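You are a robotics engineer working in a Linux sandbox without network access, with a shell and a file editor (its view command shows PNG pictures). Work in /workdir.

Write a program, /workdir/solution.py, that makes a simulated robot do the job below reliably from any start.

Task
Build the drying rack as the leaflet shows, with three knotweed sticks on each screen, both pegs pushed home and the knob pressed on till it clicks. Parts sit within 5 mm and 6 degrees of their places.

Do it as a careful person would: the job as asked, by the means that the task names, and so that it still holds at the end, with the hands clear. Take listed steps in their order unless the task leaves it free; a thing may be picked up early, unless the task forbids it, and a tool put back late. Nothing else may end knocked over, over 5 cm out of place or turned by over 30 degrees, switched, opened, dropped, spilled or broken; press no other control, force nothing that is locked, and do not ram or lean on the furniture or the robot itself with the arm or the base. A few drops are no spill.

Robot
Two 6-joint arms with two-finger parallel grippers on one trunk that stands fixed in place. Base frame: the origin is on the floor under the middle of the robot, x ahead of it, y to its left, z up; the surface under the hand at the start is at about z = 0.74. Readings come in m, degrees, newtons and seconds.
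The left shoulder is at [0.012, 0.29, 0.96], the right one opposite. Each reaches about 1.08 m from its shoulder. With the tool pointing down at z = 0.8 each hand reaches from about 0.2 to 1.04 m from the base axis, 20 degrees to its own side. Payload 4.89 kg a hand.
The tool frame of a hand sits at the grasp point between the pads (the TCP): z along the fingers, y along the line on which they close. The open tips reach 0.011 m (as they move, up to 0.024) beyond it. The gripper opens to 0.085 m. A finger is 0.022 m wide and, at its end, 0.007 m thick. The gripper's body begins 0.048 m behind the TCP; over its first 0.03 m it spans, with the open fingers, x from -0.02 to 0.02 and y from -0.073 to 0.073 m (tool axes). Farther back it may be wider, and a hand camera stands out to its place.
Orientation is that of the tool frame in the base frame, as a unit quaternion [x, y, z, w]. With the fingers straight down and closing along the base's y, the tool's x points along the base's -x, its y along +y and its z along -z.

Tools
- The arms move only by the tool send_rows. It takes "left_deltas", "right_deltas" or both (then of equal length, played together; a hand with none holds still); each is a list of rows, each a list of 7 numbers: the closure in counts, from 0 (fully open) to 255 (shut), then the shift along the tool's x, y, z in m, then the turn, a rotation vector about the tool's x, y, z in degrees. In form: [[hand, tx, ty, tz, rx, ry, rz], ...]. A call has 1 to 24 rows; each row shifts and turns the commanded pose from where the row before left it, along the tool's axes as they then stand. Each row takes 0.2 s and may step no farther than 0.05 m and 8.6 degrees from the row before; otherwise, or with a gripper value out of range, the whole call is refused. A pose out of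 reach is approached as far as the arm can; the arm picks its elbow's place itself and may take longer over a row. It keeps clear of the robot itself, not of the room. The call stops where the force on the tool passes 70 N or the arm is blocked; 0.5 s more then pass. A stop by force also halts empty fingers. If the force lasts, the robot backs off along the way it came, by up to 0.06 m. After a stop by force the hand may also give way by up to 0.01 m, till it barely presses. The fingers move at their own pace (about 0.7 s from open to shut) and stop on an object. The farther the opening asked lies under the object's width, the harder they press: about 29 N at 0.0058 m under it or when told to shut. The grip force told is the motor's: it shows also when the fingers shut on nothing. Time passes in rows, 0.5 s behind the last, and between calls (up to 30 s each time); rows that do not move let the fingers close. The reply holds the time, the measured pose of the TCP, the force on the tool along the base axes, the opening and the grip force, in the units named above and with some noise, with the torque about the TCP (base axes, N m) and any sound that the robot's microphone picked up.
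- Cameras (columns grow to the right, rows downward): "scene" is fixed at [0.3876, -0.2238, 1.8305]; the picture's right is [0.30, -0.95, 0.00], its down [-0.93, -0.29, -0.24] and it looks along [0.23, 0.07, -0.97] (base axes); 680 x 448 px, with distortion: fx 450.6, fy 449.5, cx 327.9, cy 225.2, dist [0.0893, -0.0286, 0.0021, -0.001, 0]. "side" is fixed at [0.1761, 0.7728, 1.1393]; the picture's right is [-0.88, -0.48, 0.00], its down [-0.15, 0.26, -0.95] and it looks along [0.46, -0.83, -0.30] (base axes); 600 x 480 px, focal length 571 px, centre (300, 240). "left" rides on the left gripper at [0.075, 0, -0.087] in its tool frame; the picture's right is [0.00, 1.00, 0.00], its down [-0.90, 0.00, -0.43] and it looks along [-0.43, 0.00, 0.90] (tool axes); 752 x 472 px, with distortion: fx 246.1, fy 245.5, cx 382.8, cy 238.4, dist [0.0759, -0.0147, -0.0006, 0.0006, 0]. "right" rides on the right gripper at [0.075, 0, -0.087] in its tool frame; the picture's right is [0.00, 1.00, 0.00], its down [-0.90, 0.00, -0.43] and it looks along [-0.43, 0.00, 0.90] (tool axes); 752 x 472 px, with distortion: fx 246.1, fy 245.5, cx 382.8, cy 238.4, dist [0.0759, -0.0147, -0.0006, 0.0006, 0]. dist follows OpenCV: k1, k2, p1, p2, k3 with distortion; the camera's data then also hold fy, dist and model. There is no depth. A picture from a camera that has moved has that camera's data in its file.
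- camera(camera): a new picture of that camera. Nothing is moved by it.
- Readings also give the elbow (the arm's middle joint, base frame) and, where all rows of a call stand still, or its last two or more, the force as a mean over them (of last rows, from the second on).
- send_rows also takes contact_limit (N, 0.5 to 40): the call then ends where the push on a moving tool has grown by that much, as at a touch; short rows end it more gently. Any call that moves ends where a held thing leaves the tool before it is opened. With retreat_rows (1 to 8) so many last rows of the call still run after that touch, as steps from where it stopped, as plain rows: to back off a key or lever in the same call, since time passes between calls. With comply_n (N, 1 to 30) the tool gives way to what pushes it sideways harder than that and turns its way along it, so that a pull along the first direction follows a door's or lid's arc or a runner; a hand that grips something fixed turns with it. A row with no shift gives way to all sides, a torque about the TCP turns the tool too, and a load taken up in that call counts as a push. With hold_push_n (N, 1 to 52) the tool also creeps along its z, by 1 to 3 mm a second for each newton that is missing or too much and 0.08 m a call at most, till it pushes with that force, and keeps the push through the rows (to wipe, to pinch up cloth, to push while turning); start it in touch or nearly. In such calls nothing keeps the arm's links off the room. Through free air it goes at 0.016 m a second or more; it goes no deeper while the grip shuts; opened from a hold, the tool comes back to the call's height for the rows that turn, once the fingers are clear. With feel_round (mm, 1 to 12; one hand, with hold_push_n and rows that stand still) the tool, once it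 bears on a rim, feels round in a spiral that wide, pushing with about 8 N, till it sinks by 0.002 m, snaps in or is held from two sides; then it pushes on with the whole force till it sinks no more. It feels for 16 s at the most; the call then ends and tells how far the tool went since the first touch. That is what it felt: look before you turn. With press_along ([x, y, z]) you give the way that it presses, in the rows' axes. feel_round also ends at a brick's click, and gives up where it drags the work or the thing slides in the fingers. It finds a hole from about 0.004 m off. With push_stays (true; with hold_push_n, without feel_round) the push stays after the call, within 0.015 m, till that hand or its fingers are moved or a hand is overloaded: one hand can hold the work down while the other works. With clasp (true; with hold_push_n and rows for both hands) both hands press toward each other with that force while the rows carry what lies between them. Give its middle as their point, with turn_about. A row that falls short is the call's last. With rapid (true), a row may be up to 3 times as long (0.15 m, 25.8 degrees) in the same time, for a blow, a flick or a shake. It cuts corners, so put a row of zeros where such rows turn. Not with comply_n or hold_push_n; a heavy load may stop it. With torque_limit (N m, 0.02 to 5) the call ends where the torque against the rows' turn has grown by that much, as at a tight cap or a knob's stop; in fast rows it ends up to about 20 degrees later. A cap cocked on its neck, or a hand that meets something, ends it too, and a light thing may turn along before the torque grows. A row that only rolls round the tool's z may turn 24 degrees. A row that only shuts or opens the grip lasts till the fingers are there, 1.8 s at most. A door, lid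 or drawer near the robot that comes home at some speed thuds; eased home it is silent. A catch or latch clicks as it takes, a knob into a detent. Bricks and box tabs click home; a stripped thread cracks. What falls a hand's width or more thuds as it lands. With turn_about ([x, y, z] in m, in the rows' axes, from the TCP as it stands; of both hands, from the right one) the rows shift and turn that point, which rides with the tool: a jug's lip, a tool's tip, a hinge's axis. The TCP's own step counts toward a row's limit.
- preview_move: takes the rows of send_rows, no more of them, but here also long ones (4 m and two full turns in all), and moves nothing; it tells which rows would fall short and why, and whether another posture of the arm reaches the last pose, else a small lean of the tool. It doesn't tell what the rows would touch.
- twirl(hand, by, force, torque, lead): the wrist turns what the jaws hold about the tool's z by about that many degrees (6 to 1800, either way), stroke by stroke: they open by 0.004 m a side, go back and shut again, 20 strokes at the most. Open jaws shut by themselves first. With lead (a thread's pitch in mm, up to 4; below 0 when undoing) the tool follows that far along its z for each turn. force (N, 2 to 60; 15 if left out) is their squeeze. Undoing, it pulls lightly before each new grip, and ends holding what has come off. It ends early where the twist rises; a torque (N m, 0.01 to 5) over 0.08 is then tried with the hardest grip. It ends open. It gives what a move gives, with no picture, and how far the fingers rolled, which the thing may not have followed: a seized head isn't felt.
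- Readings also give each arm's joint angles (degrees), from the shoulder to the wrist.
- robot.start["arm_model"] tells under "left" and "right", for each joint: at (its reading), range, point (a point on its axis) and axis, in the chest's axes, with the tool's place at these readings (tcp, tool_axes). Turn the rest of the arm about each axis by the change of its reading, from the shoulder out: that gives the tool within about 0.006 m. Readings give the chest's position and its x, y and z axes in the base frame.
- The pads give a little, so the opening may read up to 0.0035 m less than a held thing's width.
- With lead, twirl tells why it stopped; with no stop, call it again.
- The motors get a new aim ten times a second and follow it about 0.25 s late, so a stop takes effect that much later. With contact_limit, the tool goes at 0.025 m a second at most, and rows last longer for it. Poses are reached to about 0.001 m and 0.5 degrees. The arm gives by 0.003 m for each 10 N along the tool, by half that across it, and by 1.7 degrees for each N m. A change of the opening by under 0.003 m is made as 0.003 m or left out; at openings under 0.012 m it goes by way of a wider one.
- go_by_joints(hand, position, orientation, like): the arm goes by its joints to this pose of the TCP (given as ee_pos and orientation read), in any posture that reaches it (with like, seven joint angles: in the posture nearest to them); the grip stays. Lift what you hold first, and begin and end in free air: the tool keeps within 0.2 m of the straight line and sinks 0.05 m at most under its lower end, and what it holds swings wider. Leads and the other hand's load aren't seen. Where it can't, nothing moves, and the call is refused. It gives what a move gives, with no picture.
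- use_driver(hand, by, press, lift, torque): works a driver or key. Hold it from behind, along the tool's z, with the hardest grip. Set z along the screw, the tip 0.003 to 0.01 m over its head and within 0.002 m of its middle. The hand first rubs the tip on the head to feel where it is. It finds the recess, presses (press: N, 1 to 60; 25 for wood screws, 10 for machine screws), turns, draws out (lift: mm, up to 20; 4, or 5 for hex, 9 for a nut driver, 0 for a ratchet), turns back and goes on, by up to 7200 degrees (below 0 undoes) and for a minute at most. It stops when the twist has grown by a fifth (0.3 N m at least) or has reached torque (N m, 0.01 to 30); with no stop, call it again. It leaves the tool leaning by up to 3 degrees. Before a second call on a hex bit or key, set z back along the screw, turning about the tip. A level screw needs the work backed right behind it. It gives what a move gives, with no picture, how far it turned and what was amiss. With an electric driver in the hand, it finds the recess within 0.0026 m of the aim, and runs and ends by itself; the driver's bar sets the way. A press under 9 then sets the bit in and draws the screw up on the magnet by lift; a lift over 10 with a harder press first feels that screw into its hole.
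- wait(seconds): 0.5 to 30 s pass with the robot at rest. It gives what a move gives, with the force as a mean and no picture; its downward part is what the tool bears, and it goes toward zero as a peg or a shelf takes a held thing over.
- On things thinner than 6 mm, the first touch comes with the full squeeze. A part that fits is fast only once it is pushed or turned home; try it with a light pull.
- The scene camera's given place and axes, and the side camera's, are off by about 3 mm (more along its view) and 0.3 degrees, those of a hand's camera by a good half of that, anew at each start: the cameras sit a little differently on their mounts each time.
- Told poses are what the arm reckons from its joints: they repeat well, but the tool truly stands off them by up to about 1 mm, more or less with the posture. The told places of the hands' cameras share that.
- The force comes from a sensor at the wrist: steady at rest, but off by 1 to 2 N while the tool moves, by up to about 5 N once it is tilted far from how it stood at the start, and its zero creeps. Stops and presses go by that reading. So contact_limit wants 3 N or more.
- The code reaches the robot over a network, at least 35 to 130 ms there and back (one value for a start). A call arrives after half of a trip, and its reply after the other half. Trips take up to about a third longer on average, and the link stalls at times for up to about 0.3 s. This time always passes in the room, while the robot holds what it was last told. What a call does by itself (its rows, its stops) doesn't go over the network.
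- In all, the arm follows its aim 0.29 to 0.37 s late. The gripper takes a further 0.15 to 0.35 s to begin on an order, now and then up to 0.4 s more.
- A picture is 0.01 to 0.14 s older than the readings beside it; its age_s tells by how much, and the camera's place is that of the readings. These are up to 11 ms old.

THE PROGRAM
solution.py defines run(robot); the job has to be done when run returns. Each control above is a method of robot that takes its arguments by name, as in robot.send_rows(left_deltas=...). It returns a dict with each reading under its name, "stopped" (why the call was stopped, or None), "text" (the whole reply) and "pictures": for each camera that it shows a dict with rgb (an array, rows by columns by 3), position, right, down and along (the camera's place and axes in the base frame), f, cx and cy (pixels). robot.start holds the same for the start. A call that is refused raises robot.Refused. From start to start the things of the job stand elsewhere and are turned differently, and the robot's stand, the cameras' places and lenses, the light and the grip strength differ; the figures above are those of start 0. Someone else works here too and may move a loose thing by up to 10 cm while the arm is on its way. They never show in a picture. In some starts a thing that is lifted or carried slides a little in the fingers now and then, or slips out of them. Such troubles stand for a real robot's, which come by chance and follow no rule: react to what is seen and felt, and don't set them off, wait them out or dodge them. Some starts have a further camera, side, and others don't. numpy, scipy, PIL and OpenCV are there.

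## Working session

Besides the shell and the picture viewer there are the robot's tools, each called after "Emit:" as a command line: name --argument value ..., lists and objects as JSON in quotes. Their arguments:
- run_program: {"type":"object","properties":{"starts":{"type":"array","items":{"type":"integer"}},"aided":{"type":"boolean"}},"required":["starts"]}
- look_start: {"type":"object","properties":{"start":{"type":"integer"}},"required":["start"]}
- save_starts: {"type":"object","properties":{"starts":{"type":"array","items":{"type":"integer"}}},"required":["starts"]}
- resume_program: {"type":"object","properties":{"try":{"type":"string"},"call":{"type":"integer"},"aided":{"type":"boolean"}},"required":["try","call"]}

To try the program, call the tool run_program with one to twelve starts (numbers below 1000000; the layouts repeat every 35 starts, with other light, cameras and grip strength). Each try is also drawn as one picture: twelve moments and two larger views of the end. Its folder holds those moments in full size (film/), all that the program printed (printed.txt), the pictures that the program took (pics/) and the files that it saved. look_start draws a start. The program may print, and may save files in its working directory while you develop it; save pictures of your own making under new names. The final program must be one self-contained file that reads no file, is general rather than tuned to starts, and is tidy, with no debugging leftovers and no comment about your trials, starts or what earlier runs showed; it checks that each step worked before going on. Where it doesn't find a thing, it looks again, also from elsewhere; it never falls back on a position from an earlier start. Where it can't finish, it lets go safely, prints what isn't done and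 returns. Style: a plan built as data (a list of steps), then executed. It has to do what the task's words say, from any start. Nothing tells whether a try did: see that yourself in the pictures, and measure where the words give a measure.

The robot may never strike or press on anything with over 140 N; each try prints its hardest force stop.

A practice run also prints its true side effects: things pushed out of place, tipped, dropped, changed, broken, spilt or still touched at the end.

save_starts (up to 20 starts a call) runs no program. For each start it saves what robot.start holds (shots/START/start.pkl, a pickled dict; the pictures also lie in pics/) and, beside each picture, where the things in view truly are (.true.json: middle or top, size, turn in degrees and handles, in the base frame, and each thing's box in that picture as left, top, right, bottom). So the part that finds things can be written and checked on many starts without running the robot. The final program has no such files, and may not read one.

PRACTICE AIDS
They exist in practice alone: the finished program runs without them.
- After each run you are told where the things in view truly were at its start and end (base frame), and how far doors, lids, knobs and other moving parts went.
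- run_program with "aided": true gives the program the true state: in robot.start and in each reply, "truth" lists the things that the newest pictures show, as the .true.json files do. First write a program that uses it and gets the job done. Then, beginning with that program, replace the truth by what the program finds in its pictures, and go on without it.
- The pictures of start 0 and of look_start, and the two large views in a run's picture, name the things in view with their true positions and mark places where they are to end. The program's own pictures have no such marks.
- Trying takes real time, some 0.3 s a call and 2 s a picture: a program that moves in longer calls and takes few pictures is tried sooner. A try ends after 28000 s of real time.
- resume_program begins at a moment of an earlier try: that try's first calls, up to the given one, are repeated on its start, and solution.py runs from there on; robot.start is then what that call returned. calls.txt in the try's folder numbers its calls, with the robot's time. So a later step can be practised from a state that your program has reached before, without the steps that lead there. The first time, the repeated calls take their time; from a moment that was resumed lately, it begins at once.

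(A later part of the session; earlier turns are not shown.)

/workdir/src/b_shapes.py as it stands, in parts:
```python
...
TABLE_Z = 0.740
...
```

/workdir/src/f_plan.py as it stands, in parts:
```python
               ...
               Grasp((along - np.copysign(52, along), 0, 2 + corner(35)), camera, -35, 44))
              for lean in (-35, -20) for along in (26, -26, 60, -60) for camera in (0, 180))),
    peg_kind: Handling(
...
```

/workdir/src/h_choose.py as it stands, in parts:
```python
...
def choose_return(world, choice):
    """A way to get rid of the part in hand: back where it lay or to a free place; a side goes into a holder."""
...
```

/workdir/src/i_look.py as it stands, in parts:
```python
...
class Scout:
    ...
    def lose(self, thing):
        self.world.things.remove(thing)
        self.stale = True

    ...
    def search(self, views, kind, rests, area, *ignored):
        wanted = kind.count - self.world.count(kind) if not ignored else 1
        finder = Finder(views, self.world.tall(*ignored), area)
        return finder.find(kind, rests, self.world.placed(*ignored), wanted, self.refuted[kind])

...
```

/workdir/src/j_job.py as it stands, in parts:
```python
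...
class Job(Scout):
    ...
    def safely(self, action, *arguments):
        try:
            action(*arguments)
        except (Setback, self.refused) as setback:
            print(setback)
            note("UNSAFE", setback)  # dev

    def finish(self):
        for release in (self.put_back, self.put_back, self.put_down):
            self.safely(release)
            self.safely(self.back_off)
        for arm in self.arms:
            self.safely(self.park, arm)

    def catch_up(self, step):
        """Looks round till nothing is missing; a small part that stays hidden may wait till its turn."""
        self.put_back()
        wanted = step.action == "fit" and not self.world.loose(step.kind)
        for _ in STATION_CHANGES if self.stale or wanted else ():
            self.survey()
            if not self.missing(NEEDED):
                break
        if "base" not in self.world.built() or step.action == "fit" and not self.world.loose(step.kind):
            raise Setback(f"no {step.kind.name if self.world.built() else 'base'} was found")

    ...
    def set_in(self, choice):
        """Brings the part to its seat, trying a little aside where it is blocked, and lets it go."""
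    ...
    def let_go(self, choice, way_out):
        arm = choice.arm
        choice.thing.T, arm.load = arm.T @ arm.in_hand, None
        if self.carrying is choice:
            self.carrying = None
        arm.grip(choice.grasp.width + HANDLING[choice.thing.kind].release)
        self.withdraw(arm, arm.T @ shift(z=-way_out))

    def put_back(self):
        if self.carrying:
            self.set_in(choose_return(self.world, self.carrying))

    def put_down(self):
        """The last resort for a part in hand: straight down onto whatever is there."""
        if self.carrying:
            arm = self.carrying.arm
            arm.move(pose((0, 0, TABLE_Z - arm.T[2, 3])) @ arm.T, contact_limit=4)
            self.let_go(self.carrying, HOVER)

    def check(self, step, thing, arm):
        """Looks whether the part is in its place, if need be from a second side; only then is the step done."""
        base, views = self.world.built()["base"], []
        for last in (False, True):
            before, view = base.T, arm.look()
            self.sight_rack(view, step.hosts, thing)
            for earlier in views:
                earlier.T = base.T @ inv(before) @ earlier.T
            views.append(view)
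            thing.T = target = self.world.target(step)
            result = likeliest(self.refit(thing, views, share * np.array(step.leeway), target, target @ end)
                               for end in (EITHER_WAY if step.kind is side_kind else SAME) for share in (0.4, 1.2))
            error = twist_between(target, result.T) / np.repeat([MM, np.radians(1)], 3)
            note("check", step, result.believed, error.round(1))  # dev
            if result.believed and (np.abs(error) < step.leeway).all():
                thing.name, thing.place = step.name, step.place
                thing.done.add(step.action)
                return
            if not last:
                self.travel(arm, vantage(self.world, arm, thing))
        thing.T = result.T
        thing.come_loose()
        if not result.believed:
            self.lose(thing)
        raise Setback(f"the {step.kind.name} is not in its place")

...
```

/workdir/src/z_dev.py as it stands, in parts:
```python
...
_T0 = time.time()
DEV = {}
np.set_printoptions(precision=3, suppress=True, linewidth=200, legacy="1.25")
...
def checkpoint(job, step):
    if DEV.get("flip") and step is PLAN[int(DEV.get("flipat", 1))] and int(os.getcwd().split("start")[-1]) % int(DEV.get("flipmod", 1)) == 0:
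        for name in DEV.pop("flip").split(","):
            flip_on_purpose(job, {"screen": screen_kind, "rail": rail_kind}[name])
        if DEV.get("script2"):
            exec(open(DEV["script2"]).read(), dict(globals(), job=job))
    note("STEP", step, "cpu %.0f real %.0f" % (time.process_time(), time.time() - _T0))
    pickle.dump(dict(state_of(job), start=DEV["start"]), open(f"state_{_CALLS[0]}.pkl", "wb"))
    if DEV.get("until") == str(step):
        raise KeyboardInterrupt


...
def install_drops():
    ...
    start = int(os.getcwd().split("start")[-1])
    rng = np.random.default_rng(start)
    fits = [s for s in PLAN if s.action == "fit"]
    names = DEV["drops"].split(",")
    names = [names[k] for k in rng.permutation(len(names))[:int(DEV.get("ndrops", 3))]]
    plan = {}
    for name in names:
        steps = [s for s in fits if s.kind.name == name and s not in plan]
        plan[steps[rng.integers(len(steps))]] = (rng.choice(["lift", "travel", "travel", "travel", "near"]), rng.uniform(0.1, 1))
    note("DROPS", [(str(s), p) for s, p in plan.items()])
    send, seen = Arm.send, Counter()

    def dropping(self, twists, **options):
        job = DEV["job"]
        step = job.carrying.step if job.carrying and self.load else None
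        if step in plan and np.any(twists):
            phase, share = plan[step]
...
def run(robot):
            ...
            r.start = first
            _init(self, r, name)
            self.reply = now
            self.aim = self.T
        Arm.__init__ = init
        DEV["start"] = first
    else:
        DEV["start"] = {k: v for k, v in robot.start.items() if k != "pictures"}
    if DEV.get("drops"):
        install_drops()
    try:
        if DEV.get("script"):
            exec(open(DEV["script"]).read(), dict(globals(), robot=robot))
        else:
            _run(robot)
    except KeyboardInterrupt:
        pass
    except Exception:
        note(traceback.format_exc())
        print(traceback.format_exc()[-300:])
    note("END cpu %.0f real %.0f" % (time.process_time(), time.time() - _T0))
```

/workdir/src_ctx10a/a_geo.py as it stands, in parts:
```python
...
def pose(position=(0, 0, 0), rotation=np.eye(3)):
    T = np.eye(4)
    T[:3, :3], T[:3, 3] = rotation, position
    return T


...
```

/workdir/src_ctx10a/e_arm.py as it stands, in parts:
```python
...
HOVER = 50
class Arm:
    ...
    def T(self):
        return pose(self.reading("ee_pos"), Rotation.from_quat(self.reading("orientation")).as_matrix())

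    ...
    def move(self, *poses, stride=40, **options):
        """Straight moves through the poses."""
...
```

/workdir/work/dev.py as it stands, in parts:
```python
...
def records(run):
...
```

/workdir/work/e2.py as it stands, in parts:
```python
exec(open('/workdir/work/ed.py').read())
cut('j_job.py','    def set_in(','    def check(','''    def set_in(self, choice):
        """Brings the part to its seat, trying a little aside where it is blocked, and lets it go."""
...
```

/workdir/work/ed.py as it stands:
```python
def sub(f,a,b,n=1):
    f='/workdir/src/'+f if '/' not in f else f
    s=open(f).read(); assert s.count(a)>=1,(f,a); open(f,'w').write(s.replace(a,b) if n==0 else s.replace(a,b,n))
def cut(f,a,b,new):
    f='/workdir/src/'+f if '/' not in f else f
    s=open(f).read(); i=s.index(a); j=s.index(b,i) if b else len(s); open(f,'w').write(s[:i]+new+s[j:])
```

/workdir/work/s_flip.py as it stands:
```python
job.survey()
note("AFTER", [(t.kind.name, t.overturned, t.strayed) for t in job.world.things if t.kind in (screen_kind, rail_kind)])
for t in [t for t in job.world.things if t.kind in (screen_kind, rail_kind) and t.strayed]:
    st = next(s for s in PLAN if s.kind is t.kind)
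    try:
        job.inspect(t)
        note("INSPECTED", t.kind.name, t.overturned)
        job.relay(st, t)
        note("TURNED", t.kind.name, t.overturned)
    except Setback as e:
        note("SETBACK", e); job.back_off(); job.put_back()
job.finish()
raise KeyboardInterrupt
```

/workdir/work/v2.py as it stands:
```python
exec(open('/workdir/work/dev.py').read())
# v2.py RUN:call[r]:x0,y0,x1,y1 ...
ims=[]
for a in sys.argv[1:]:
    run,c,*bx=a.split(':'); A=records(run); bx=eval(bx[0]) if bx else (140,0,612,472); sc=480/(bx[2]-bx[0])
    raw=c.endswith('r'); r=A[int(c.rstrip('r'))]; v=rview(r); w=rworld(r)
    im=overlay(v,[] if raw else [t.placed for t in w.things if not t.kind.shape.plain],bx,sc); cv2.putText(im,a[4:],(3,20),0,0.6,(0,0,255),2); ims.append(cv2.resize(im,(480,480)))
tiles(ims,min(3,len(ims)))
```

Emit:
run_program --starts '[0,5,12]'

```text
start 0: the program did not end by itself; ended at 274 s after 134 calls; force stops 0; side effects: none; picture: runs/031_start0/film.png
truly, at the start (base frame, m): drying rack base middle [0.741, -0.054, 0.756], turned -96.0 degrees; rack side middle [0.585, -0.444, 0.848], turned -90.0 degrees; rack side middle [0.735, -0.436, 0.848], turned 90.0 degrees; top rail middle [0.619, -0.366, 0.755], turned 179.0 degrees; peeled knotweed stick middle [0.535, -0.255, 0.757], turned -90.0 degrees; peeled knotweed stick middle [0.566, -0.255, 0.757], turned -90.0 degrees; peeled knotweed stick middle [0.597, -0.255, 0.757], turned -90.0 degrees; peeled knotweed stick middle [0.628, -0.255, 0.757], turned -90.0 degrees; peeled knotweed stick middle [0.905, -0.336, 0.748], turned -36.0 degrees; peeled knotweed stick middle [0.69, -0.255, 0.757], turned -90.0 degrees; peeled knotweed stick middle [0.592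, -0.142, 0.748], turned 43.0 degrees; peeled knotweed stick middle [0.752, -0.255, 0.757], turned -90.0 degrees; peeled knotweed stick middle [0.783, -0.255, 0.757], turned -90.0 degrees; slatted screen middle [0.556, 0.111, 0.76], turned 28.0 degrees; slatted screen middle [0.73, 0.15, 0.76], turned -90.0 degrees; slatted screen middle [0.73, 0.303, 0.76], turned -90.0 degrees
truly, at the end (base frame, m): drying rack base middle [0.741, -0.054, 0.756], turned -96.0 degrees; rack side middle [0.585, -0.444, 0.848], turned -90.0 degrees; rack side middle [0.735, -0.436, 0.848], turned 90.0 degrees; top rail middle [0.619, -0.366, 0.755], turned 179.0 degrees; peeled knotweed stick middle [0.535, -0.255, 0.757], turned -90.0 degrees; peeled knotweed stick middle [0.566, -0.255, 0.757], turned -90.0 degrees; peeled knotweed stick middle [0.597, -0.255, 0.757], turned -90.0 degrees; peeled knotweed stick middle [0.628, -0.255, 0.757], turned -90.0 degrees; peeled knotweed stick middle [0.905, -0.336, 0.748], turned -36.0 degrees; peeled knotweed stick middle [0.69, -0.255, 0.757], turned -90.0 degrees; peeled knotweed stick middle [0.592, -0.142, 0.748], turned 43.0 degrees; peeled knotweed stick middle [0.752, -0.255, 0.757], turned -90.0 degrees; peeled knotweed stick middle [0.783, -0.255, 0.757], turned -90.0 degrees; slatted screen middle [0.554, 0.113, 0.76], turned 180.0 degrees; slatted screen middle [0.73, 0.15, 0.76], turned -90.0 degrees; slatted screen middle [0.73, 0.303, 0.76], turned -90.0 degrees

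start 5: the program did not end by itself; ended at 265 s after 133 calls; force stops 0; side effects: none; picture: runs/031_start5/film.png
truly, at the start (base frame, m): drying rack base middle [0.677, -0.062, 0.756], turned 87.0 degrees; rack side middle [0.508, -0.448, 0.848], turned -92.0 degrees; rack side middle [0.658, -0.446, 0.848], turned 88.0 degrees; top rail middle [0.586, -0.372, 0.755], turned -2.0 degrees; peeled knotweed stick middle [0.47, -0.048, 0.748], turned -54.0 degrees; peeled knotweed stick middle [0.496, -0.259, 0.757], turned -92.0 degrees; peeled knotweed stick middle [0.527, -0.26, 0.757], turned -92.0 degrees; peeled knotweed stick middle [0.504, -0.16, 0.748], turned 158.0 degrees; peeled knotweed stick middle [0.589, -0.262, 0.757], turned -92.0 degrees; peeled knotweed stick middle [0.62, -0.263, 0.757], turned -92.0 degrees; peeled knotweed stick middle [0.651, -0.264, 0.757], turned -92.0 degrees; peeled knotweed stick middle [0.682, -0.266, 0.757], turned -92.0 degrees; peeled knotweed stick middle [0.753, -0.321, 0.755], turned -21.0 degrees; slatted screen middle [0.518, 0.113, 0.76], turned 5.0 degrees; slatted screen middle [0.68, 0.15, 0.76], turned -90.0 degrees; slatted screen middle [0.662, 0.318, 0.76], turned 87.0 degrees
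truly, at the end (base frame, m): drying rack base middle [0.677, -0.062, 0.756], turned 87.0 degrees; rack side middle [0.508, -0.448, 0.848], turned -92.0 degrees; rack side middle [0.658, -0.446, 0.848], turned 88.0 degrees; top rail middle [0.586, -0.372, 0.755], turned -2.0 degrees; peeled knotweed stick middle [0.47, -0.048, 0.748], turned -54.0 degrees; peeled knotweed stick middle [0.496, -0.259, 0.757], turned -92.0 degrees; peeled knotweed stick middle [0.527, -0.26, 0.757], turned -92.0 degrees; peeled knotweed stick middle [0.504, -0.16, 0.748], turned 158.0 degrees; peeled knotweed stick middle [0.589, -0.262, 0.757], turned -92.0 degrees; peeled knotweed stick middle [0.62, -0.263, 0.757], turned -92.0 degrees; peeled knotweed stick middle [0.651, -0.264, 0.757], turned -92.0 degrees; peeled knotweed stick middle [0.682, -0.266, 0.757], turned -92.0 degrees; peeled knotweed stick middle [0.753, -0.321, 0.755], turned -21.0 degrees; slatted screen middle [0.518, 0.113, 0.76], turned 5.0 degrees; slatted screen middle [0.68, 0.15, 0.76], turned -90.0 degrees; slatted screen middle [0.661, 0.319, 0.76], turned -180.0 degrees

start 12: the program did not end by itself; ended at 268 s after 132 calls; force stops 0; side effects: none; picture: runs/031_start12/film.png
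truly, at the start (base frame, m): drying rack base middle [0.816, -0.065, 0.756], turned -86.0 degrees; rack side middle [0.613, -0.456, 0.848], turned -89.0 degrees; rack side middle [0.763, -0.445, 0.848], turned 91.0 degrees; top rail middle [0.687, -0.375, 0.755], turned 1.0 degrees; peeled knotweed stick middle [0.578, -0.02, 0.748], turned -158.0 degrees; peeled knotweed stick middle [0.652, -0.132, 0.748], turned 127.0 degrees; peeled knotweed stick middle [0.623, -0.266, 0.757], turned -89.0 degrees; peeled knotweed stick middle [0.654, -0.266, 0.757], turned -89.0 degrees; peeled knotweed stick middle [0.685, -0.265, 0.757], turned -89.0 degrees; peeled knotweed stick middle [0.716, -0.265, 0.757], turned -89.0 degrees; peeled knotweed stick middle [0.747, -0.265, 0.757], turned -89.0 degrees; peeled knotweed stick middle [0.888, -0.343, 0.748], turned 87.0 degrees; peeled knotweed stick middle [0.809, -0.264, 0.757], turned -89.0 degrees; slatted screen middle [0.624, 0.111, 0.76], turned -76.0 degrees; slatted screen middle [0.818, 0.124, 0.76], turned 179.0 degrees; slatted screen middle [0.78, 0.303, 0.76], turned -90.0 degrees
truly, at the end (base frame, m): drying rack base middle [0.816, -0.065, 0.756], turned -86.0 degrees; rack side middle [0.613, -0.456, 0.848], turned -89.0 degrees; rack side middle [0.763, -0.445, 0.848], turned 91.0 degrees; top rail middle [0.687, -0.375, 0.755], turned 1.0 degrees; peeled knotweed stick middle [0.578, -0.02, 0.748], turned -158.0 degrees; peeled knotweed stick middle [0.652, -0.132, 0.748], turned 127.0 degrees; peeled knotweed stick middle [0.623, -0.266, 0.757], turned -89.0 degrees; peeled knotweed stick middle [0.654, -0.266, 0.757], turned -89.0 degrees; peeled knotweed stick middle [0.685, -0.265, 0.757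], turned -89.0 degrees; peeled knotweed stick middle [0.716, -0.265, 0.757], turned -89.0 degrees; peeled knotweed stick middle [0.747, -0.265, 0.757], turned -89.0 degrees; peeled knotweed stick middle [0.888, -0.343, 0.748], turned 87.0 degrees; peeled knotweed stick middle [0.809, -0.264, 0.757], turned -89.0 degrees; slatted screen middle [0.622, 0.111, 0.76], turned -180.0 degrees; slatted screen middle [0.818, 0.124, 0.76], turned 179.0 degrees; slatted screen middle [0.78, 0.303, 0.76], turned -90.0 degrees
```

```bash
cd /workdir; cat runs/031_start0/printed.txt | tail; tail -3 runs/031_start0/calls.txt | cut -c1-300; grep -n "FLIP\|SETBACK\|turn over\|AFTER\|INSPECTED\|TURNED\|END\|way up\|found screen\|found rail\|preview" runs/031_start*/log.txt | cut -c1-330; tail -30 runs/031_start0/log.txt | cut -c1-220
```

```text
132 264.4 s preview_move
133 270.0 s send_rows
134 274.2 s send_rows
runs/031_start0/log.txt:2:[1]   preview every row is in reach
runs/031_start0/log.txt:26:[26] found rail e0.69 c0.89 n1210 at [617.4, -366.7, 747.9] h-0.9
runs/031_start0/log.txt:27:[26] found screen e0.53 c0.81 n2980 at [549.4, 122.1, 749.0] h28.2
runs/031_start0/log.txt:28:[26] found screen e0.54 c0.75 n2768 at [740.9, 302.6, 749.0] h-90.2
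runs/031_start0/log.txt:29:[26] found screen e0.57 c0.69 n3276 at [741.1, 149.9, 748.4] h-90.0
runs/031_start0/log.txt:43:[26] FLIP ON PURPOSE screen
runs/031_start0/log.txt:44:[26] turn over left Grasp(tips=(58.5, -58.35, 14.5), camera=180, lean=-45, width=5.5, depth=0.0, roll=0.0) Grasp(tips=(0, -70.77817459305203, 12.221825406947978), camera=-90, lean=-45, width=16, depth=0.0, roll=180) [ 0.688 -0.051  0.901] [0.555 0.112]
runs/031_start0/log.txt:201:[91] found screen e0.46 c0.62 n3015 at [555.4, 123.2, 762.1] h179.4
runs/031_start0/log.txt:202:[91] AFTER [('rail', False, False), ('screen', False, False), ('screen', False, False), ('screen', True, True)]
runs/031_start0/log.txt:213:[98] INSPECTED screen True
runs/031_start0/log.txt:226:[98] turn over left Grasp(tips=(0, -70.77817459305203, 12.221825406947978), camera=-90, lean=-45, width=16, depth=0.0, roll=180) Grasp(tips=(58.5, -58.35, 14.5), camera=180, lean=-45, width=5.5, depth=0.0, roll=0.0) [ 0.632 -0.058  0.901] [0.555 0.112]
runs/031_start0/log.txt:282:[131] TURNED screen False
runs/031_start0/log.txt:285:[134] END cpu 99 real 507
runs/031_start12/log.txt:2:[1]   preview every row is in reach
runs/031_start12/log.txt:26:[26] found rail e0.67 c0.84 n1279 at [686.1, -373.9, 751.3] h0.8
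runs/031_start12/log.txt:27:[26] found screen e0.59 c0.80 n3061 at [634.8, 113.1, 750.0] h-76.3
runs/031_start12/log.txt:28:[26] found screen e0.56 c0.82 n3420 at [817.0, 111.6, 749.4] h178.8
runs/031_start12/log.txt:29:[26] found screen e0.55 c0.76 n2826 at [790.4, 302.0, 748.5] h-89.9
runs/031_start12/log.txt:43:[26] FLIP ON PURPOSE screen
runs/031_start12/log.txt:44:[26] turn over left Grasp(tips=(58.5, -58.35, 14.5), camera=180, lean=-45, width=5.5, depth=0.0, roll=0.0) Grasp(tips=(0, -70.77817459305203, 12.221825406947978), camera=-90, lean=-45, width=16, depth=0.0, roll=180) [ 0.725 -0.056  0.901] [0.623 0.11 ]
runs/031_start12/log.txt:202:[90] found screen e0.50 c0.78 n3106 at [622.6, 121.5, 761.2] h-179.7
runs/031_start12/log.txt:203:[90] AFTER [('rail', False, False), ('screen', False, False), ('screen', False, False), ('screen', True, True)]
runs/031_start12/log.txt:213:[96] INSPECTED screen True
runs/031_start12/log.txt:226:[96] turn over left Grasp(tips=(0, -70.77817459305203, 12.221825406947978), camera=-90, lean=-45, width=16, depth=0.0, roll=180) Grasp(tips=(58.5, -58.35, 14.5), camera=180, lean=-45, width=5.5, depth=0.0, roll=0.0) [ 0.669 -0.063  0.901] [0.622 0.11 ]
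runs/031_start12/log.txt:282:[129] TURNED screen False
runs/031_start12/log.txt:285:[132] END cpu 91 real 500
runs/031_start5/log.txt:2:[1]   preview every row is in reach
runs/031_start5/log.txt:26:[26] found rail e0.70 c0.89 n1040 at [587.1, -373.2, 748.0] h-2.4
runs/031_start5/log.txt:27:[26] found screen e0.55 c0.79 n2797 at [649.2, 318.5, 748.7] h86.9
runs/031_start5/log.txt:28:[26] found screen e0.49 c0.84 n2870 at [516.4, 125.2, 749.1] h4.8
runs/031_start5/log.txt:29:[26] found screen e0.50 c0.73 n3140 at [691.4, 149.6, 746.8] h-89.7
runs/031_start5/log.txt:43:[26] FLIP ON PURPOSE screen
runs/031_start5/log.txt:44:[26] turn over left Grasp(tips=(58.5, -58.35, 14.5), camera=180, lean=-45, width=5.5, depth=0.0, roll=0.0) Grasp(tips=(0, -70.77817459305203, 12.221825406947978), camera=-90, lean=-45, width=16, depth=0.0, roll=180) [ 0.625 -0.056  0.901] [0.661 0.318]
runs/031_start5/log.txt:202:[91] found screen e0.55 c0.81 n2821 at [661.1, 329.4, 766.4] h179.9
runs/031_start5/log.txt:203:[91] AFTER [('rail', False, False), ('screen', False, False), ('screen', False, False), ('screen', True, True)]
runs/031_start5/log.txt:213:[97] INSPECTED screen True
runs/031_start5/log.txt:223:[97] turn over left Grasp(tips=(0, -70.77817459305203, 12.221825406947978), camera=-90, lean=-45, width=16, depth=0.0, roll=180) Grasp(tips=(58.5, -58.35, 14.5), camera=180, lean=-45, width=5.5, depth=0.0, roll=0.0) [ 0.569 -0.063  0.901] [0.661 0.318]
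runs/031_start5/log.txt:279:[130] TURNED screen False
runs/031_start5/log.txt:282:[133] END cpu 90 real 497
[118]   mv l 1  t 242.3 [679.6, -18.7, 963.5] err [-0.1, -0.6, -0.3] 0.16 F [-0.9, -0.4, 0.2] w 25.2 M [0.02, -0.06, 0.1] 
[119]   mv l 2  t 243.5 [679.1, 24.6, 988.1] err [-0.2, 0.1, -0.5] 0.11 F [-0.1, -0.3, -0.3] w 25.2 M [-0.05, -0.03, 0.05] 
[121]   mv l 23  t 249.0 [360.7, 620.1, 1099.7] err [0.7, 0.1, -0.3] 0.11 F [-0.3, 0.1, -0.2] w 25.2 M [-0.01, -0.03, 0.0] 
[123]   mv r 21  t 254.2 [479.5, 158.0, 834.9] err [0.3, -1.1, -0.9] 0.24 F [-1.6, 1.5, 0.6] w 6.0 M [-0.18, -0.06, -0.12] 
[124]   pic r told-tool [0.33, -0.54, 0.84] 0.27
[124] refit screen e0.20 c0.22 n1065 at [554.0, 99.3, 804.4] h179.6 d[-1.2, 0.0, 0.9] r[-0.0, -0.8, -0.2]
[124] refit screen e0.62 c0.86 n1080 at [561.9, 99.3, 804.6] h179.8 d[6.7, -0.0, 1.2] r[-0.1, -1.5, -0.0]
[124] refit screen e0.62 c0.86 n1080 at [561.9, 99.2, 804.6] h179.8 d[6.7, -0.1, 1.1] r[-0.1, -1.5, -0.0]
[124] load [-6.7  0.   1.1  0.1  1.5 -0. ] 0.62
[125]   mv r 1 {'contact_limit': 3.5} t 256.2 [473.7, 158.2, 811.4] err [0.5, -0.9, -0.5] 0.21 F [-1.0, 1.4, 0.5] w 6.0 M [-0.16, 0.0, -0.09] 
[126]   pic r told-tool [0.25, -0.42, 0.65] 0.27
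[126] refit screen e0.63 c0.85 n1080 at [555.1, 99.3, 778.7] h179.7 d[0.0, 0.0, -0.1] r[-0.0, 0.0, 0.0]
[126] refit screen e0.63 c0.85 n1080 at [555.2, 99.3, 778.7] h179.7 d[0.1, -0.0, -0.1] r[-0.0, -0.0, 0.0]
[126] refit screen e0.63 c0.85 n1080 at [555.2, 99.3, 778.7] h179.7 d[0.1, -0.0, -0.1] r[-0.0, -0.0, 0.0]
[126] load [-0.  -0.  -0.1  0.   0.   0. ] 0.63
[127]   mv r 1 {'contact_limit': 3.5} t 257.6 [473.6, 158.2, 811.5] err [0.4, -0.9, -0.5] 0.23 F [-1.2, 1.4, 0.7] w 6.0 M [-0.16, -0.01, -0.09] 
[128]   mv r 8 {'contact_limit': 3.5} t 260.3 [472.8, 159.0, 781.8] err [-0.4, -0.1, -0.2] 0.23 F [-1.1, 0.8, 1.3] w 6.0 M [-0.12, -0.07, -0.06] 
[128] seated [-0.4  0.1 -0.2 -3.2  0.6 -2.4]
[129]   mv r 1  t 261.7 [472.8, 158.9, 781.7] err [-0.3, -0.2, -0.2] 0.33 F [-0.6, 1.0, 0.0] w 13.9 M [-0.15, -0.09, -0.07] 
[130]   mv r 2  t 262.9 [442.2, 158.2, 814.0] err [0.3, -0.6, -0.4] 0.0 F [-1.4, 1.2, 0.2] w 13.9 M [-0.17, -0.15, -0.1] 
[131]   pic r told-tool [0.31, -0.2, 0.84] 0.21
[131] refit screen e0.65 c0.90 n1101 at [554.3, 100.2, 748.6] h179.8 d[0.1, 0.0, -0.5] r[0.1, 0.0, 0.1]
[131] refit screen e0.65 c0.90 n1101 at [554.3, 100.2, 748.6] h179.8 d[0.1, 0.0, -0.5] r[0.1, 0.0, 0.1]
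[131] refit screen e0.46 c0.73 n1092 at [554.5, 116.3, 748.4] h-0.1 d[0.3, 16.2, -0.8] r[0.2, -0.3, -179.8]
[131] located e0.65 c0.90 n1101 at [554.3, 100.2, 748.6] h179.8 d[0.1, 0.0, -0.5] r[0.1, 0.0, 0.1]
[131] settled e0.00 c0.00 n0 at [554.2, 100.2, 748.8] h179.9 d[-0.1, 0.1, 0.2] r[0.2, -0.1, 0.1]
[131] TURNED screen False
[133]   mv r 24  t 270.0 [632.2, -245.9, 1102.0] err [0.7, -0.5, -1.2] 0.39 F [-0.9, 0.9, 0.1] w 13.9 M [-0.16, -0.13, -0.01] 
[134]   mv r 17  t 274.2 [360.7, -700.1, 1101.1] err [0.7, -0.1, 1.1] 0.34 F [-0.1, 0.2, 0.3] w 13.9 M [-0.01, -0.02, 0.02] 
[134] END cpu 99 real 507
```

```bash
cd /workdir; sed -n 196,256p runs/031_start0/log.txt | cut -c1-200 | grep -v "pic "; grep -h "load \[" runs/031_start5/log.txt runs/031_start12/log.txt | cut -c1-100
```

```text
[91] refit peg e0.58 c0.70 n431 at [583.3, 312.3, 754.7] h118.3 d[0.1, 0.1, 1.5] r[-0.0, 0.3, -0.4]
[91] refit peg e0.58 c0.70 n431 at [583.3, 312.3, 754.7] h118.3 d[0.1, 0.0, 1.5] r[-0.1, 0.5, -0.4]
[91] refit peg e0.33 c0.46 n478 at [577.4, 320.8, 751.3] h-66.9 d[-5.8, 8.5, -1.9] r[-0.6, -1.1, 174.4]
[91] located e0.58 c0.70 n431 at [583.3, 312.3, 754.7] h118.3 d[0.1, 0.1, 1.5] r[-0.0, 0.3, -0.4]
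[91] settled e0.00 c0.00 n0 at [582.8, 312.1, 753.3] h118.5 d[-0.5, -0.2, -1.4] r[-0.1, -0.3, 0.2]
[91] found screen e0.46 c0.62 n3015 at [555.4, 123.2, 762.1] h179.4
[91] AFTER [('rail', False, False), ('screen', False, False), ('screen', False, False), ('screen', True, True)]
[93]   mv r 24  t 199.0 [547.9, -640.5, 1152.0] err [-0.2, -0.2, 0.8] 0.43 F [0.1, -0.1, -0.2] w 85.2 M [0.03, 0.04, 0.02] 
[94]   mv r 6  t 200.9 [360.4, -700.2, 1100.3] err [0.4, -0.2, 0.3] 0.11 F [0.2, 0.9, 0.5] w 85.2 M [-0.13, 0.05, 0.01] 
[96]   mv l 24  t 206.6 [624.7, 99.9, 867.8] err [0.3, 0.2, 0.5] 0.2 F [1.0, 0.4, -3.6] w 85.2 M [0.16, 0.39, 0.06] 
[97]   mv l 1  t 207.6 [615.1, 76.9, 853.4] err [-0.2, 0.3, 0.6] 0.18 F [2.0, 0.3, -3.5] w 85.2 M [0.18, 0.5, 0.1] 
[98] refit screen e0.50 c0.72 n930 at [554.8, 124.2, 761.1] h179.3 d[-0.6, 1.0, -1.0] r[-0.0, 0.2, -0.1]
[98] refit screen e0.49 c0.72 n930 at [554.8, 124.2, 760.9] h179.2 d[-0.6, 1.0, -1.1] r[-0.0, 0.3, -0.1]
[98] refit screen e0.45 c0.66 n912 at [554.6, 116.0, 760.7] h-0.8 d[-0.8, -7.2, -1.3] r[0.4, 1.5, 179.8]
[98] located e0.50 c0.72 n930 at [554.8, 124.2, 761.1] h179.3 d[-0.6, 1.0, -1.0] r[-0.0, 0.2, -0.1]
[98] settled e0.00 c0.00 n0 at [554.9, 124.2, 761.3] h179.2 d[0.1, -0.0, 0.2] r[-0.0, -0.1, -0.0]
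[98] INSPECTED screen True
[98] choice left wanted 1.4 rank 0 90 -30 spin 0 opening 32 seat 0
[98] choice right wanted 1.4 rank 0 90 -30 spin 0 opening 32 seat 0
[98] choice left wanted 1.4 rank 0 90 -30 spin 0 opening 32 seat 0
[98] choice left wanted 1.4 rank 0 90 -30 spin 0 opening 32 seat 0
[98] choice left wanted 1.4 rank 2 -90 15 spin 0 opening 32 seat 0
[98] choice left wanted 1.4 rank 0 90 -30 spin 0 opening 32 seat 0
[98] choice left wanted 1.4 rank 0 90 -30 spin 0 opening 32 seat 0
[98] choice right wanted 1.4 rank 0 90 -30 spin 0 opening 32 seat 0
[98] choice left wanted 1.4 rank 0 90 -30 spin 0 opening 32 seat 0
[98] choice right wanted 1.4 rank 0 90 -30 spin 0 opening 32 seat 0
[98] choice left wanted 1.4 rank 0 90 -30 spin 0 opening 32 seat 0
[98] choice left wanted 1.4 rank 0 90 -30 spin 0 opening 32 seat 0
[98] turn over left Grasp(tips=(0, -70.77817459305203, 12.221825406947978), camera=-90, lean=-45, width=16, depth=0.0, roll=180) Grasp(tips=(58.5, -58.35, 14.5), camera=180, lean=-45, width=5.5, depth
[99]   mv l 1  t 211.4 [615.3, 76.7, 853.1] err [0.1, -0.0, 0.1] 0.21 F [1.8, 0.8, -3.5] w 32.4 M [0.15, 0.49, 0.12] 
[101]   mv l 12  t 214.7 [553.4, 1.1, 803.4] err [0.2, -0.1, 0.4] 0.04 F [1.8, 0.4, -3.9] w 32.4 M [0.37, 0.23, 0.16] 
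[102] refit screen e0.63 c0.76 n910 at [555.7, 124.2, 761.1] h179.2 d[0.9, -0.0, -0.2] r[0.1, 0.1, -0.0]
[102] refit screen e0.63 c0.76 n910 at [555.7, 124.2, 761.1] h179.2 d[0.9, -0.1, -0.2] r[0.1, 0.1, 0.0]
[102] refit screen e0.55 c0.76 n908 at [555.6, 115.6, 761.3] h-0.8 d[0.7, -8.6, 0.0] r[0.1, 2.0, 179.9]
[102] located e0.63 c0.76 n910 at [555.7, 124.2, 761.1] h179.2 d[0.9, -0.0, -0.2] r[0.1, 0.1, -0.0]
[102] settled e0.00 c0.00 n0 at [555.7, 124.1, 761.2] h179.2 d[-0.0, -0.1, 0.1] r[-0.1, -0.1, -0.0]
[103]   mv l 1  t 217.1 [554.5, 18.6, 785.4] err [0.2, 0.0, 0.4] 0.2 F [1.2, -0.2, -3.9] w 32.4 M [0.41, 0.17, 0.09] 
[104]   mv l 1 {'contact_limit': 6} t 218.8 [554.6, 36.0, 767.2] err [0.1, -0.1, 0.0] 0.21 F [1.3, -0.2, -3.8] w 32.4 M [0.44, 0.2, 0.11] 
[105]   mv l 1  t 220.4 [554.5, 35.9, 767.1] err [-0.1, -0.1, -0.1] 0.14 F [0.9, 0.0, -3.8] w 16.1 M [0.42, 0.16, 0.08] 
[106]   mv l 2  t 221.5 [554.7, 36.2, 816.7] err [0.2, 0.3, -0.4] 0.18 F [1.5, 0.4, -4.3] w 16.1 M [0.36, 0.22, 0.13] 
[107] refit screen e0.63 c0.68 n882 at [555.9, 124.4, 810.8] h179.3 d[-0.0, 0.3, 0.3] r[0.2, 0.1, 0.0]
[107] refit screen e0.63 c0.67 n882 at [555.9, 124.4, 810.8] h179.3 d[-0.0, 0.3, 0.3] r[0.2, 0.1, 0.0]
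[107] refit screen e0.63 c0.68 n882 at [555.9, 124.4, 810.8] h179.3 d[-0.0, 0.3, 0.3] r[0.2, 0.1, 0.0]
[107] load [ 0.   0.3 -0.3 -0.2  0.1 -0. ] 0.63
[109]   mv l 24  t 227.8 [669.3, -30.2, 989.3] err [0.7, -0.3, -0.5] 0.35 F [-0.6, -0.5, 0.1] w 16.1 M [0.08, -0.09, 0.07] 
[110]   mv l 4  t 229.3 [679.7, -18.6, 963.7] err [0.0, -0.7, -0.2] 0.2 F [-0.6, -0.1, 0.2] w 16.1 M [0.08, -0.07, 0.08] 
[111] refit screen e0.50 c0.86 n884 at [631.7, -58.5, 901.3] h-144.6 d[0.1, 0.1, 0.2] r[-0.0, 0.0, -0.0]
[111] refit screen e0.50 c0.86 n882 at [631.7, -58.4, 901.4] h-144.6 d[0.1, 0.2, 0.2] r[-0.0, 0.0, -0.0]
[111] refit screen e0.50 c0.86 n882 at [631.7, -58.4, 901.4] h-144.6 d[0.1, 0.2, 0.2] r[-0.0, 0.0, -0.0]
[111] load [ 0.  -0.2 -0.1 -0.  -0.  -0. ] 0.5
[112]   mv r 1  t 231.4 [360.7, -699.9, 1100.4] err [0.6, 0.2, 0.3] 0.07 F [-0.4, 0.7, 0.2] w 21.6 M [-0.11, -0.04, 0.01] 
[114]   mv r 22  t 236.7 [640.5, -135.5, 1020.9] err [0.4, -0.3, -0.0] 0.17 F [0.2, 0.0, 0.7] w 21.6 M [-0.07, 0.03, 0.02] 
[115]   mv r 1  t 237.7 [640.0, -113.6, 1007.7] err [-0.1, -0.1, -0.8] 0.07 F [0.7, -0.4, 0.9] w 21.6 M [-0.06, 0.08, 0.09] 
[116]   mv r 1 {'contact_limit': 6} t 239.4 [640.1, -91.5, 995.6] err [0.0, 0.3, -0.4] 0.16 F [0.4, 0.1, 1.2] w 21.6 M [-0.15, 0.05, 0.06] 
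[117]   mv r 1  t 241.0 [640.0, -91.3, 995.5] err [-0.1, 0.4, -0.4] 0.17 F [-0.1, 0.3, 1.5] w 6.0 M [-0.13, 0.02, 0.11] 
[118]   mv l 1  t 242.3 [679.6, -18.7, 963.5] err [-0.1, -0.6, -0.3] 0.16 F [-0.9, -0.4, 0.2] w 25.2 M [0.02, -0.06, 0.1] 
[37] load [-0.  -0.1 -0.3  0.   0.2  0.1] 0.66
[40] load [-0.1  0.1 -0.2  0.  -0.   0. ] 0.53
[54] load [ 0.3  0.6  0.7  0.1  0.  -0.3] 0.47
[56] load [ 0.2 -0.   0.1 -0.2 -0.3  0. ] 0.52
[106] load [ 0.2 -0.5 -0.6 -0.5  0.1 -0.1] 0.54
[110] load [ 0.  -0.1 -0.1 -0.1 -0.1 -0.1] 0.51
[123] load [-0.1  0.  -0.9 -0.  -0.2  0.1] 0.53
[125] load [-0.   0.1 -0.2  0.   0.2  0. ] 0.54
[38] load [ 0.5  0.1  0.3  0.1  0.1 -0.2] 0.69
[42] load [-0.1  0.1 -0.2  0.   0.1  0. ] 0.54
[56] load [-0.2 -0.3  0.8  0.  -0.   0.1] 0.62
[58] load [ 0.1 -0.   0.2 -0.2 -0.3  0. ] 0.59
[105] load [-0.2 -0.6 -0.2 -0.3  0.   0.2] 0.67
[109] load [ 0.1 -0.1  0.1  0.1 -0.1 -0.1] 0.52
[122] load [-0.9  0.1 -0.2  0.   0.  -0. ] 0.59
[124] load [-0.1  0.3 -0.3 -0.   0.1  0. ] 0.58
```

```bash
cd /workdir; python work/v2.py 031_start0:98 031_start0:105 031_start0:108 031_start0:111 031_start0:124 031_start0:131 2>&1 | tail -1; python - <<'EOF'
exec(open('/workdir/work/dev.py').read())
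print(list(records('031_start0')))
EOF
```

```text
KeyError: 105
[5, 8, 11, 17, 20, 23, 26, 32, 37, 40, 54, 56, 67, 70, 73, 79, 82, 85, 88, 91, 98, 102, 107, 111, 124, 126, 131]
```

```bash
cd /workdir; sed -i 's/for lean in (-35, -20) for along/for lean in (-35, -20, 0) for along/' src/f_plan.py; sed -i 's/raise KeyboardInterrupt/raise DevEnd/; s/except KeyboardInterrupt/except DevEnd/' src/z_dev.py work/s_flip.py; sed -i 's/^DEV = {}/DEV = {}\n\n\nclass DevEnd(BaseException):\n    pass\n\n/' src/z_dev.py; cat > work/mine.py <<'EOF'
import sys,glob,re,collections,numpy as np
C=collections.Counter(); 
for f in sorted(sum((glob.glob(f'/workdir/runs/{r}_start*/log.txt') for r in sys.argv[1:]),[])):
    run=f.split('/')[-2]; step=''; ev=[]
    for l in open(f):
        m=re.match(r'\[(\d+)\] (.*)',l)
        if not m: continue
        c,t=m[1],m[2]
        if t.startswith('STEP'): step=re.sub(r' cpu.*','',t[5:]).replace('fit the ','').replace(' of the','').replace(' screen','S')
        if t.startswith('SETBACK'): ev.append(f'{c}:SB[{t[8:].replace("fit the ","")[:75]}]')
        elif t.startswith('UNSAFE'): ev.append(f'{c}:{t[:60]}')
        elif t.startswith('DROP '): ev.append(f'{c}:{t[:70]}')
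        elif ' mv ' in t:
            F=np.array(eval(re.search(r' F (\[.*?\])',t)[1]))
            if 'STOP' in t and 'knob' not in step: ev.append(f'{c}:stop({step})')
            elif np.linalg.norm(F)>7 and 'press' not in step: ev.append(f'{c}:F{np.linalg.norm(F):.0f}({step})')
        elif t.startswith('check') and ('False' in t): ev.append(f'{c}:checkF({step})')
    print(run,' '.join(ev))
EOF
python work/mine.py 028 030 | cut -c1-900
```

```text
028_start194 34:stop(first side) 34:SB[first side the side has slipped out of the fingers] 476:F8(knob)
028_start196 42:stop(first side) 49:SB[first side the rack is not where it was] 87:SB[first side no free way was found] 100:stop(first side) 105:SB[first side the rack is not where it was] 124:SB[first side the rack is not where it was] 143:SB[first side the rack is not where it was] 161:SB[first side the rack is not where it was] 180:SB[first side the rack is not where it was] 199:SB[first side the rack is not where it was] 224:SB[first side the rack is not where it was] 271:stop(first side) 273:SB[first side the rack is not where it was] 274:UNSAFE no free way was found 274:UNSAFE no free way was found 274:UNSAFE no free way was found
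028_start197 
028_start198 405:F8(knob)
028_start199 
028_start201 43:stop(first side) 47:stop(first side)
028_start202 157:stop(middleS) 363:SB[second peg stopped on the way (out of reach)] 442:F11(knob)
028_start203 70:stop(first side) 108:stop(bottomS) 108:SB[bottom screen the screen has slipped out of the fingers] 209:SB[bottom screen the screen is not where it was] 406:SB[top screen the screen is not where it was] 554:F12(first peg) 556:F16(first peg) 557:stop(first peg) 560:F10(first peg) 561:stop(first peg) 564:F8(first peg) 565:stop(first peg) 568:F8(first peg) 569:stop(first peg) 572:F7(first peg) 573:stop(first peg) 576:F9(first peg) 577:stop(first peg) 577:SB[first peg the peg does not go in] 578:SB[first peg a pose is out of reach] 578:SB[first peg a pose is out of reach] 605:stop(first peg) 607:SB[first peg the rack is not where it was] 650:SB[push home the first peg the peg has not gone home] 659:SB[push home the first peg the peg has not gone home] 663:SB[first peg the peg is not where it was] 703:F9(first peg) 705:F12(first peg) 706:SB[first peg the rack is not where it wa
028_start204 42:stop(first side)
028_start205 
028_start207 42:stop(first side) 348:stop(first peg)
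028_start209 158:SB[middle screen the screen is not where it was]
030_start300 53:stop(second side) 53:SB[second side the side has slipped out of the fingers]
030_start301 365:stop(second peg) 365:SB[second peg the peg has met something] 376:stop(second peg) 390:F9(second peg) 393:F9(second peg) 396:F7(second peg) 397:SB[second peg the peg sits badly in the fingers] 397:SB[second peg the peg cannot be put down] 397:SB[second peg the peg cannot be put down] 397:SB[second peg the peg cannot be put down] 397:SB[second peg the peg cannot be put down] 397:SB[second peg the peg cannot be put down] 397:SB[second peg the peg cannot be put down] 397:SB[second peg the peg cannot be put down] 397:SB[second peg the peg cannot be put down] 397:UNSAFE the peg cannot be put down 397:UNSAFE the peg cannot be put down 398:stop(second peg)
030_start302 331:stop(rail) 331:SB[rail the rail has slipped out of the fingers] 486:SB[knob the knob does not go in] 569:SB[knob the knob does not go in] 654:SB[knob the knob does not go in] 741:SB[knob the knob does not go in] 813:F7(knob) 816:F8(knob) 819:F7(knob) 824:F7(knob) 827:F7(knob) 828:F8(knob) 829:F7(knob) 832:F7(knob) 836:F8(knob) 839:F7(knob) 840:F7(knob) 844:F8(knob) 844:SB[knob the knob does not go in] 845:F7(knob) 927:SB[knob the knob does not go in] 1017:SB[knob the knob does not go in] 1101:SB[knob the knob does not go in] 1184:F7(knob) 1187:F7(knob) 1188:F7(knob) 1192:F7(knob) 1196:F7(knob) 1200:F7(knob) 1204:F7(knob) 1212:SB[knob the knob does not go in] 1270:F8(knob) 1278:F7(knob) 1282:F8(knob) 1286:F7(knob) 1290:F8(knob) 1293:F7(knob) 1294:F7(knob) 1298:SB[knob the knob does not go in]
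030_start303 101:stop(front stick bottomS) 332:stop(first peg) 338:SB[first peg the peg is not in its place]
030_start304 61:stop(second side) 85:stop(bottomS) 105:stop(front stick bottomS)
030_start305 431:SB[knob the knob sits badly in the fingers] 452:SB[knob the knob sits badly in the fingers] 472:F9(knob) 473:F8(knob) 475:F8(knob) 477:F9(knob) 478:F8(knob) 479:F8(knob) 480:F9(knob)
030_start306 49:stop(first side) 103:SB[bottom screen the screen is not in its place] 122:SB[bottom screen no free way was found] 122:SB[bottom screen no free way was found] 122:SB[bottom screen no free way was found] 122:SB[bottom screen no free way was found] 122:SB[bottom screen no free way was found] 122:SB[bottom screen no free way was found] 122:SB[bottom screen no free way was found] 122:SB[bottom screen no free way was found] 122:SB[bottom screen no free way was found] 122:UNSAFE no free way was found 122:UNSAFE no free way was found 123:stop(bottomS)
030_start307 42:stop(first side) 46:stop(first side) 163:stop(middleS) 364:SB[second peg stopped on the way (out of reach)] 418:stop(second peg)
030_start308 
030_start309 
030_start310 311:stop(rail) 311:SB[rail the fingers met something on their way] 316:SB[rail the fingers have no room at the rail] 319:SB[rail no rail can be taken and set in] 353:SB[rail no rail can be taken and set in] 386:SB[rail no rail can be taken and set in] 418:SB[rail no rail can be taken and set in] 450:SB[rail no rail can be taken and set in] 483:SB[rail no rail can be taken and set in] 515:SB[rail no rail can be taken and set in] 547:SB[rail no rail can be taken and set in]
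030_start311 367:stop(first peg) 367:SB[first peg the peg has met something]
```

```bash
cd /workdir; cat > /tmp/e1.py <<'EOF'
exec(open('/workdir/work/ed.py').read())
cut('j_job.py','    def put_back(','    def check(','''    def put_back(self):
        """Frees the hand of a part that cannot be used now; as a last resort it is set straight down on whatever is there."""
        for release in (self.lay_aside, self.lay_aside, self.set_down):
            if self.carrying:
                self.safely(release, self.carrying)
                self.safely(self.back_off)

    def lay_aside(self, choice):
        self.set_in(choose_return(self.world, choice))

    def set_down(self, choice):
        arm = choice.arm
        arm.move(pose((0, 0, TABLE_Z - arm.T[2, 3])) @ arm.T, contact_limit=4)
        self.let_go(choice, HOVER)
        self.lose(choice.thing)

''')
sub('j_job.py','''        for release in (self.put_back, self.put_back, self.put_down):
            self.safely(release)
            self.safely(self.back_off)
''','''        self.put_back()
''')
sub('z_dev.py','''    if DEV.get("drops"):
''','''    if DEV.get("flipmod") and int(os.getcwd().split("start")[-1]) % int(DEV["flipmod"]) == 0:
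        DEV["flip"] = DEV["flip"].split(",")[int(os.getcwd().split("start")[-1]) // int(DEV["flipmod"]) % len(DEV["flip"].split(","))]
    elif DEV.get("drops"):
''')
sub('z_dev.py','''rng.choice(["lift", "travel", "travel", "travel", "near"]), rng.uniform(0.1, 1))''','''rng.choice(["lift", "travel", "travel", "travel", "travel", "near"]), rng.uniform(0.1, 1))''')
EOF
python /tmp/e1.py; python work/build.py flip=rail,rail,screen flipat=3 flipmod=4 drops=side,screen,rail ndrops=1; python - <<'EOF'
import numpy as np
for start in range(400,413):
    rng=np.random.default_rng(start); names='side,screen,rail'.split(','); print(start,start%35,'flip '+'rail,rail,screen'.split(',')[start//4%3] if start%4==0 else [names[k] for k in rng.permutation(3)[:1]])
EOF
```

```text
built 2476 lines dev
400 15 flip rail
401 16 ['screen']
402 17 ['rail']
403 18 ['screen']
404 19 flip screen
405 20 ['rail']
406 21 ['screen']
407 22 ['side']
408 23 flip rail
409 24 ['rail']
410 25 ['side']
411 26 ['side']
412 27 flip rail
```

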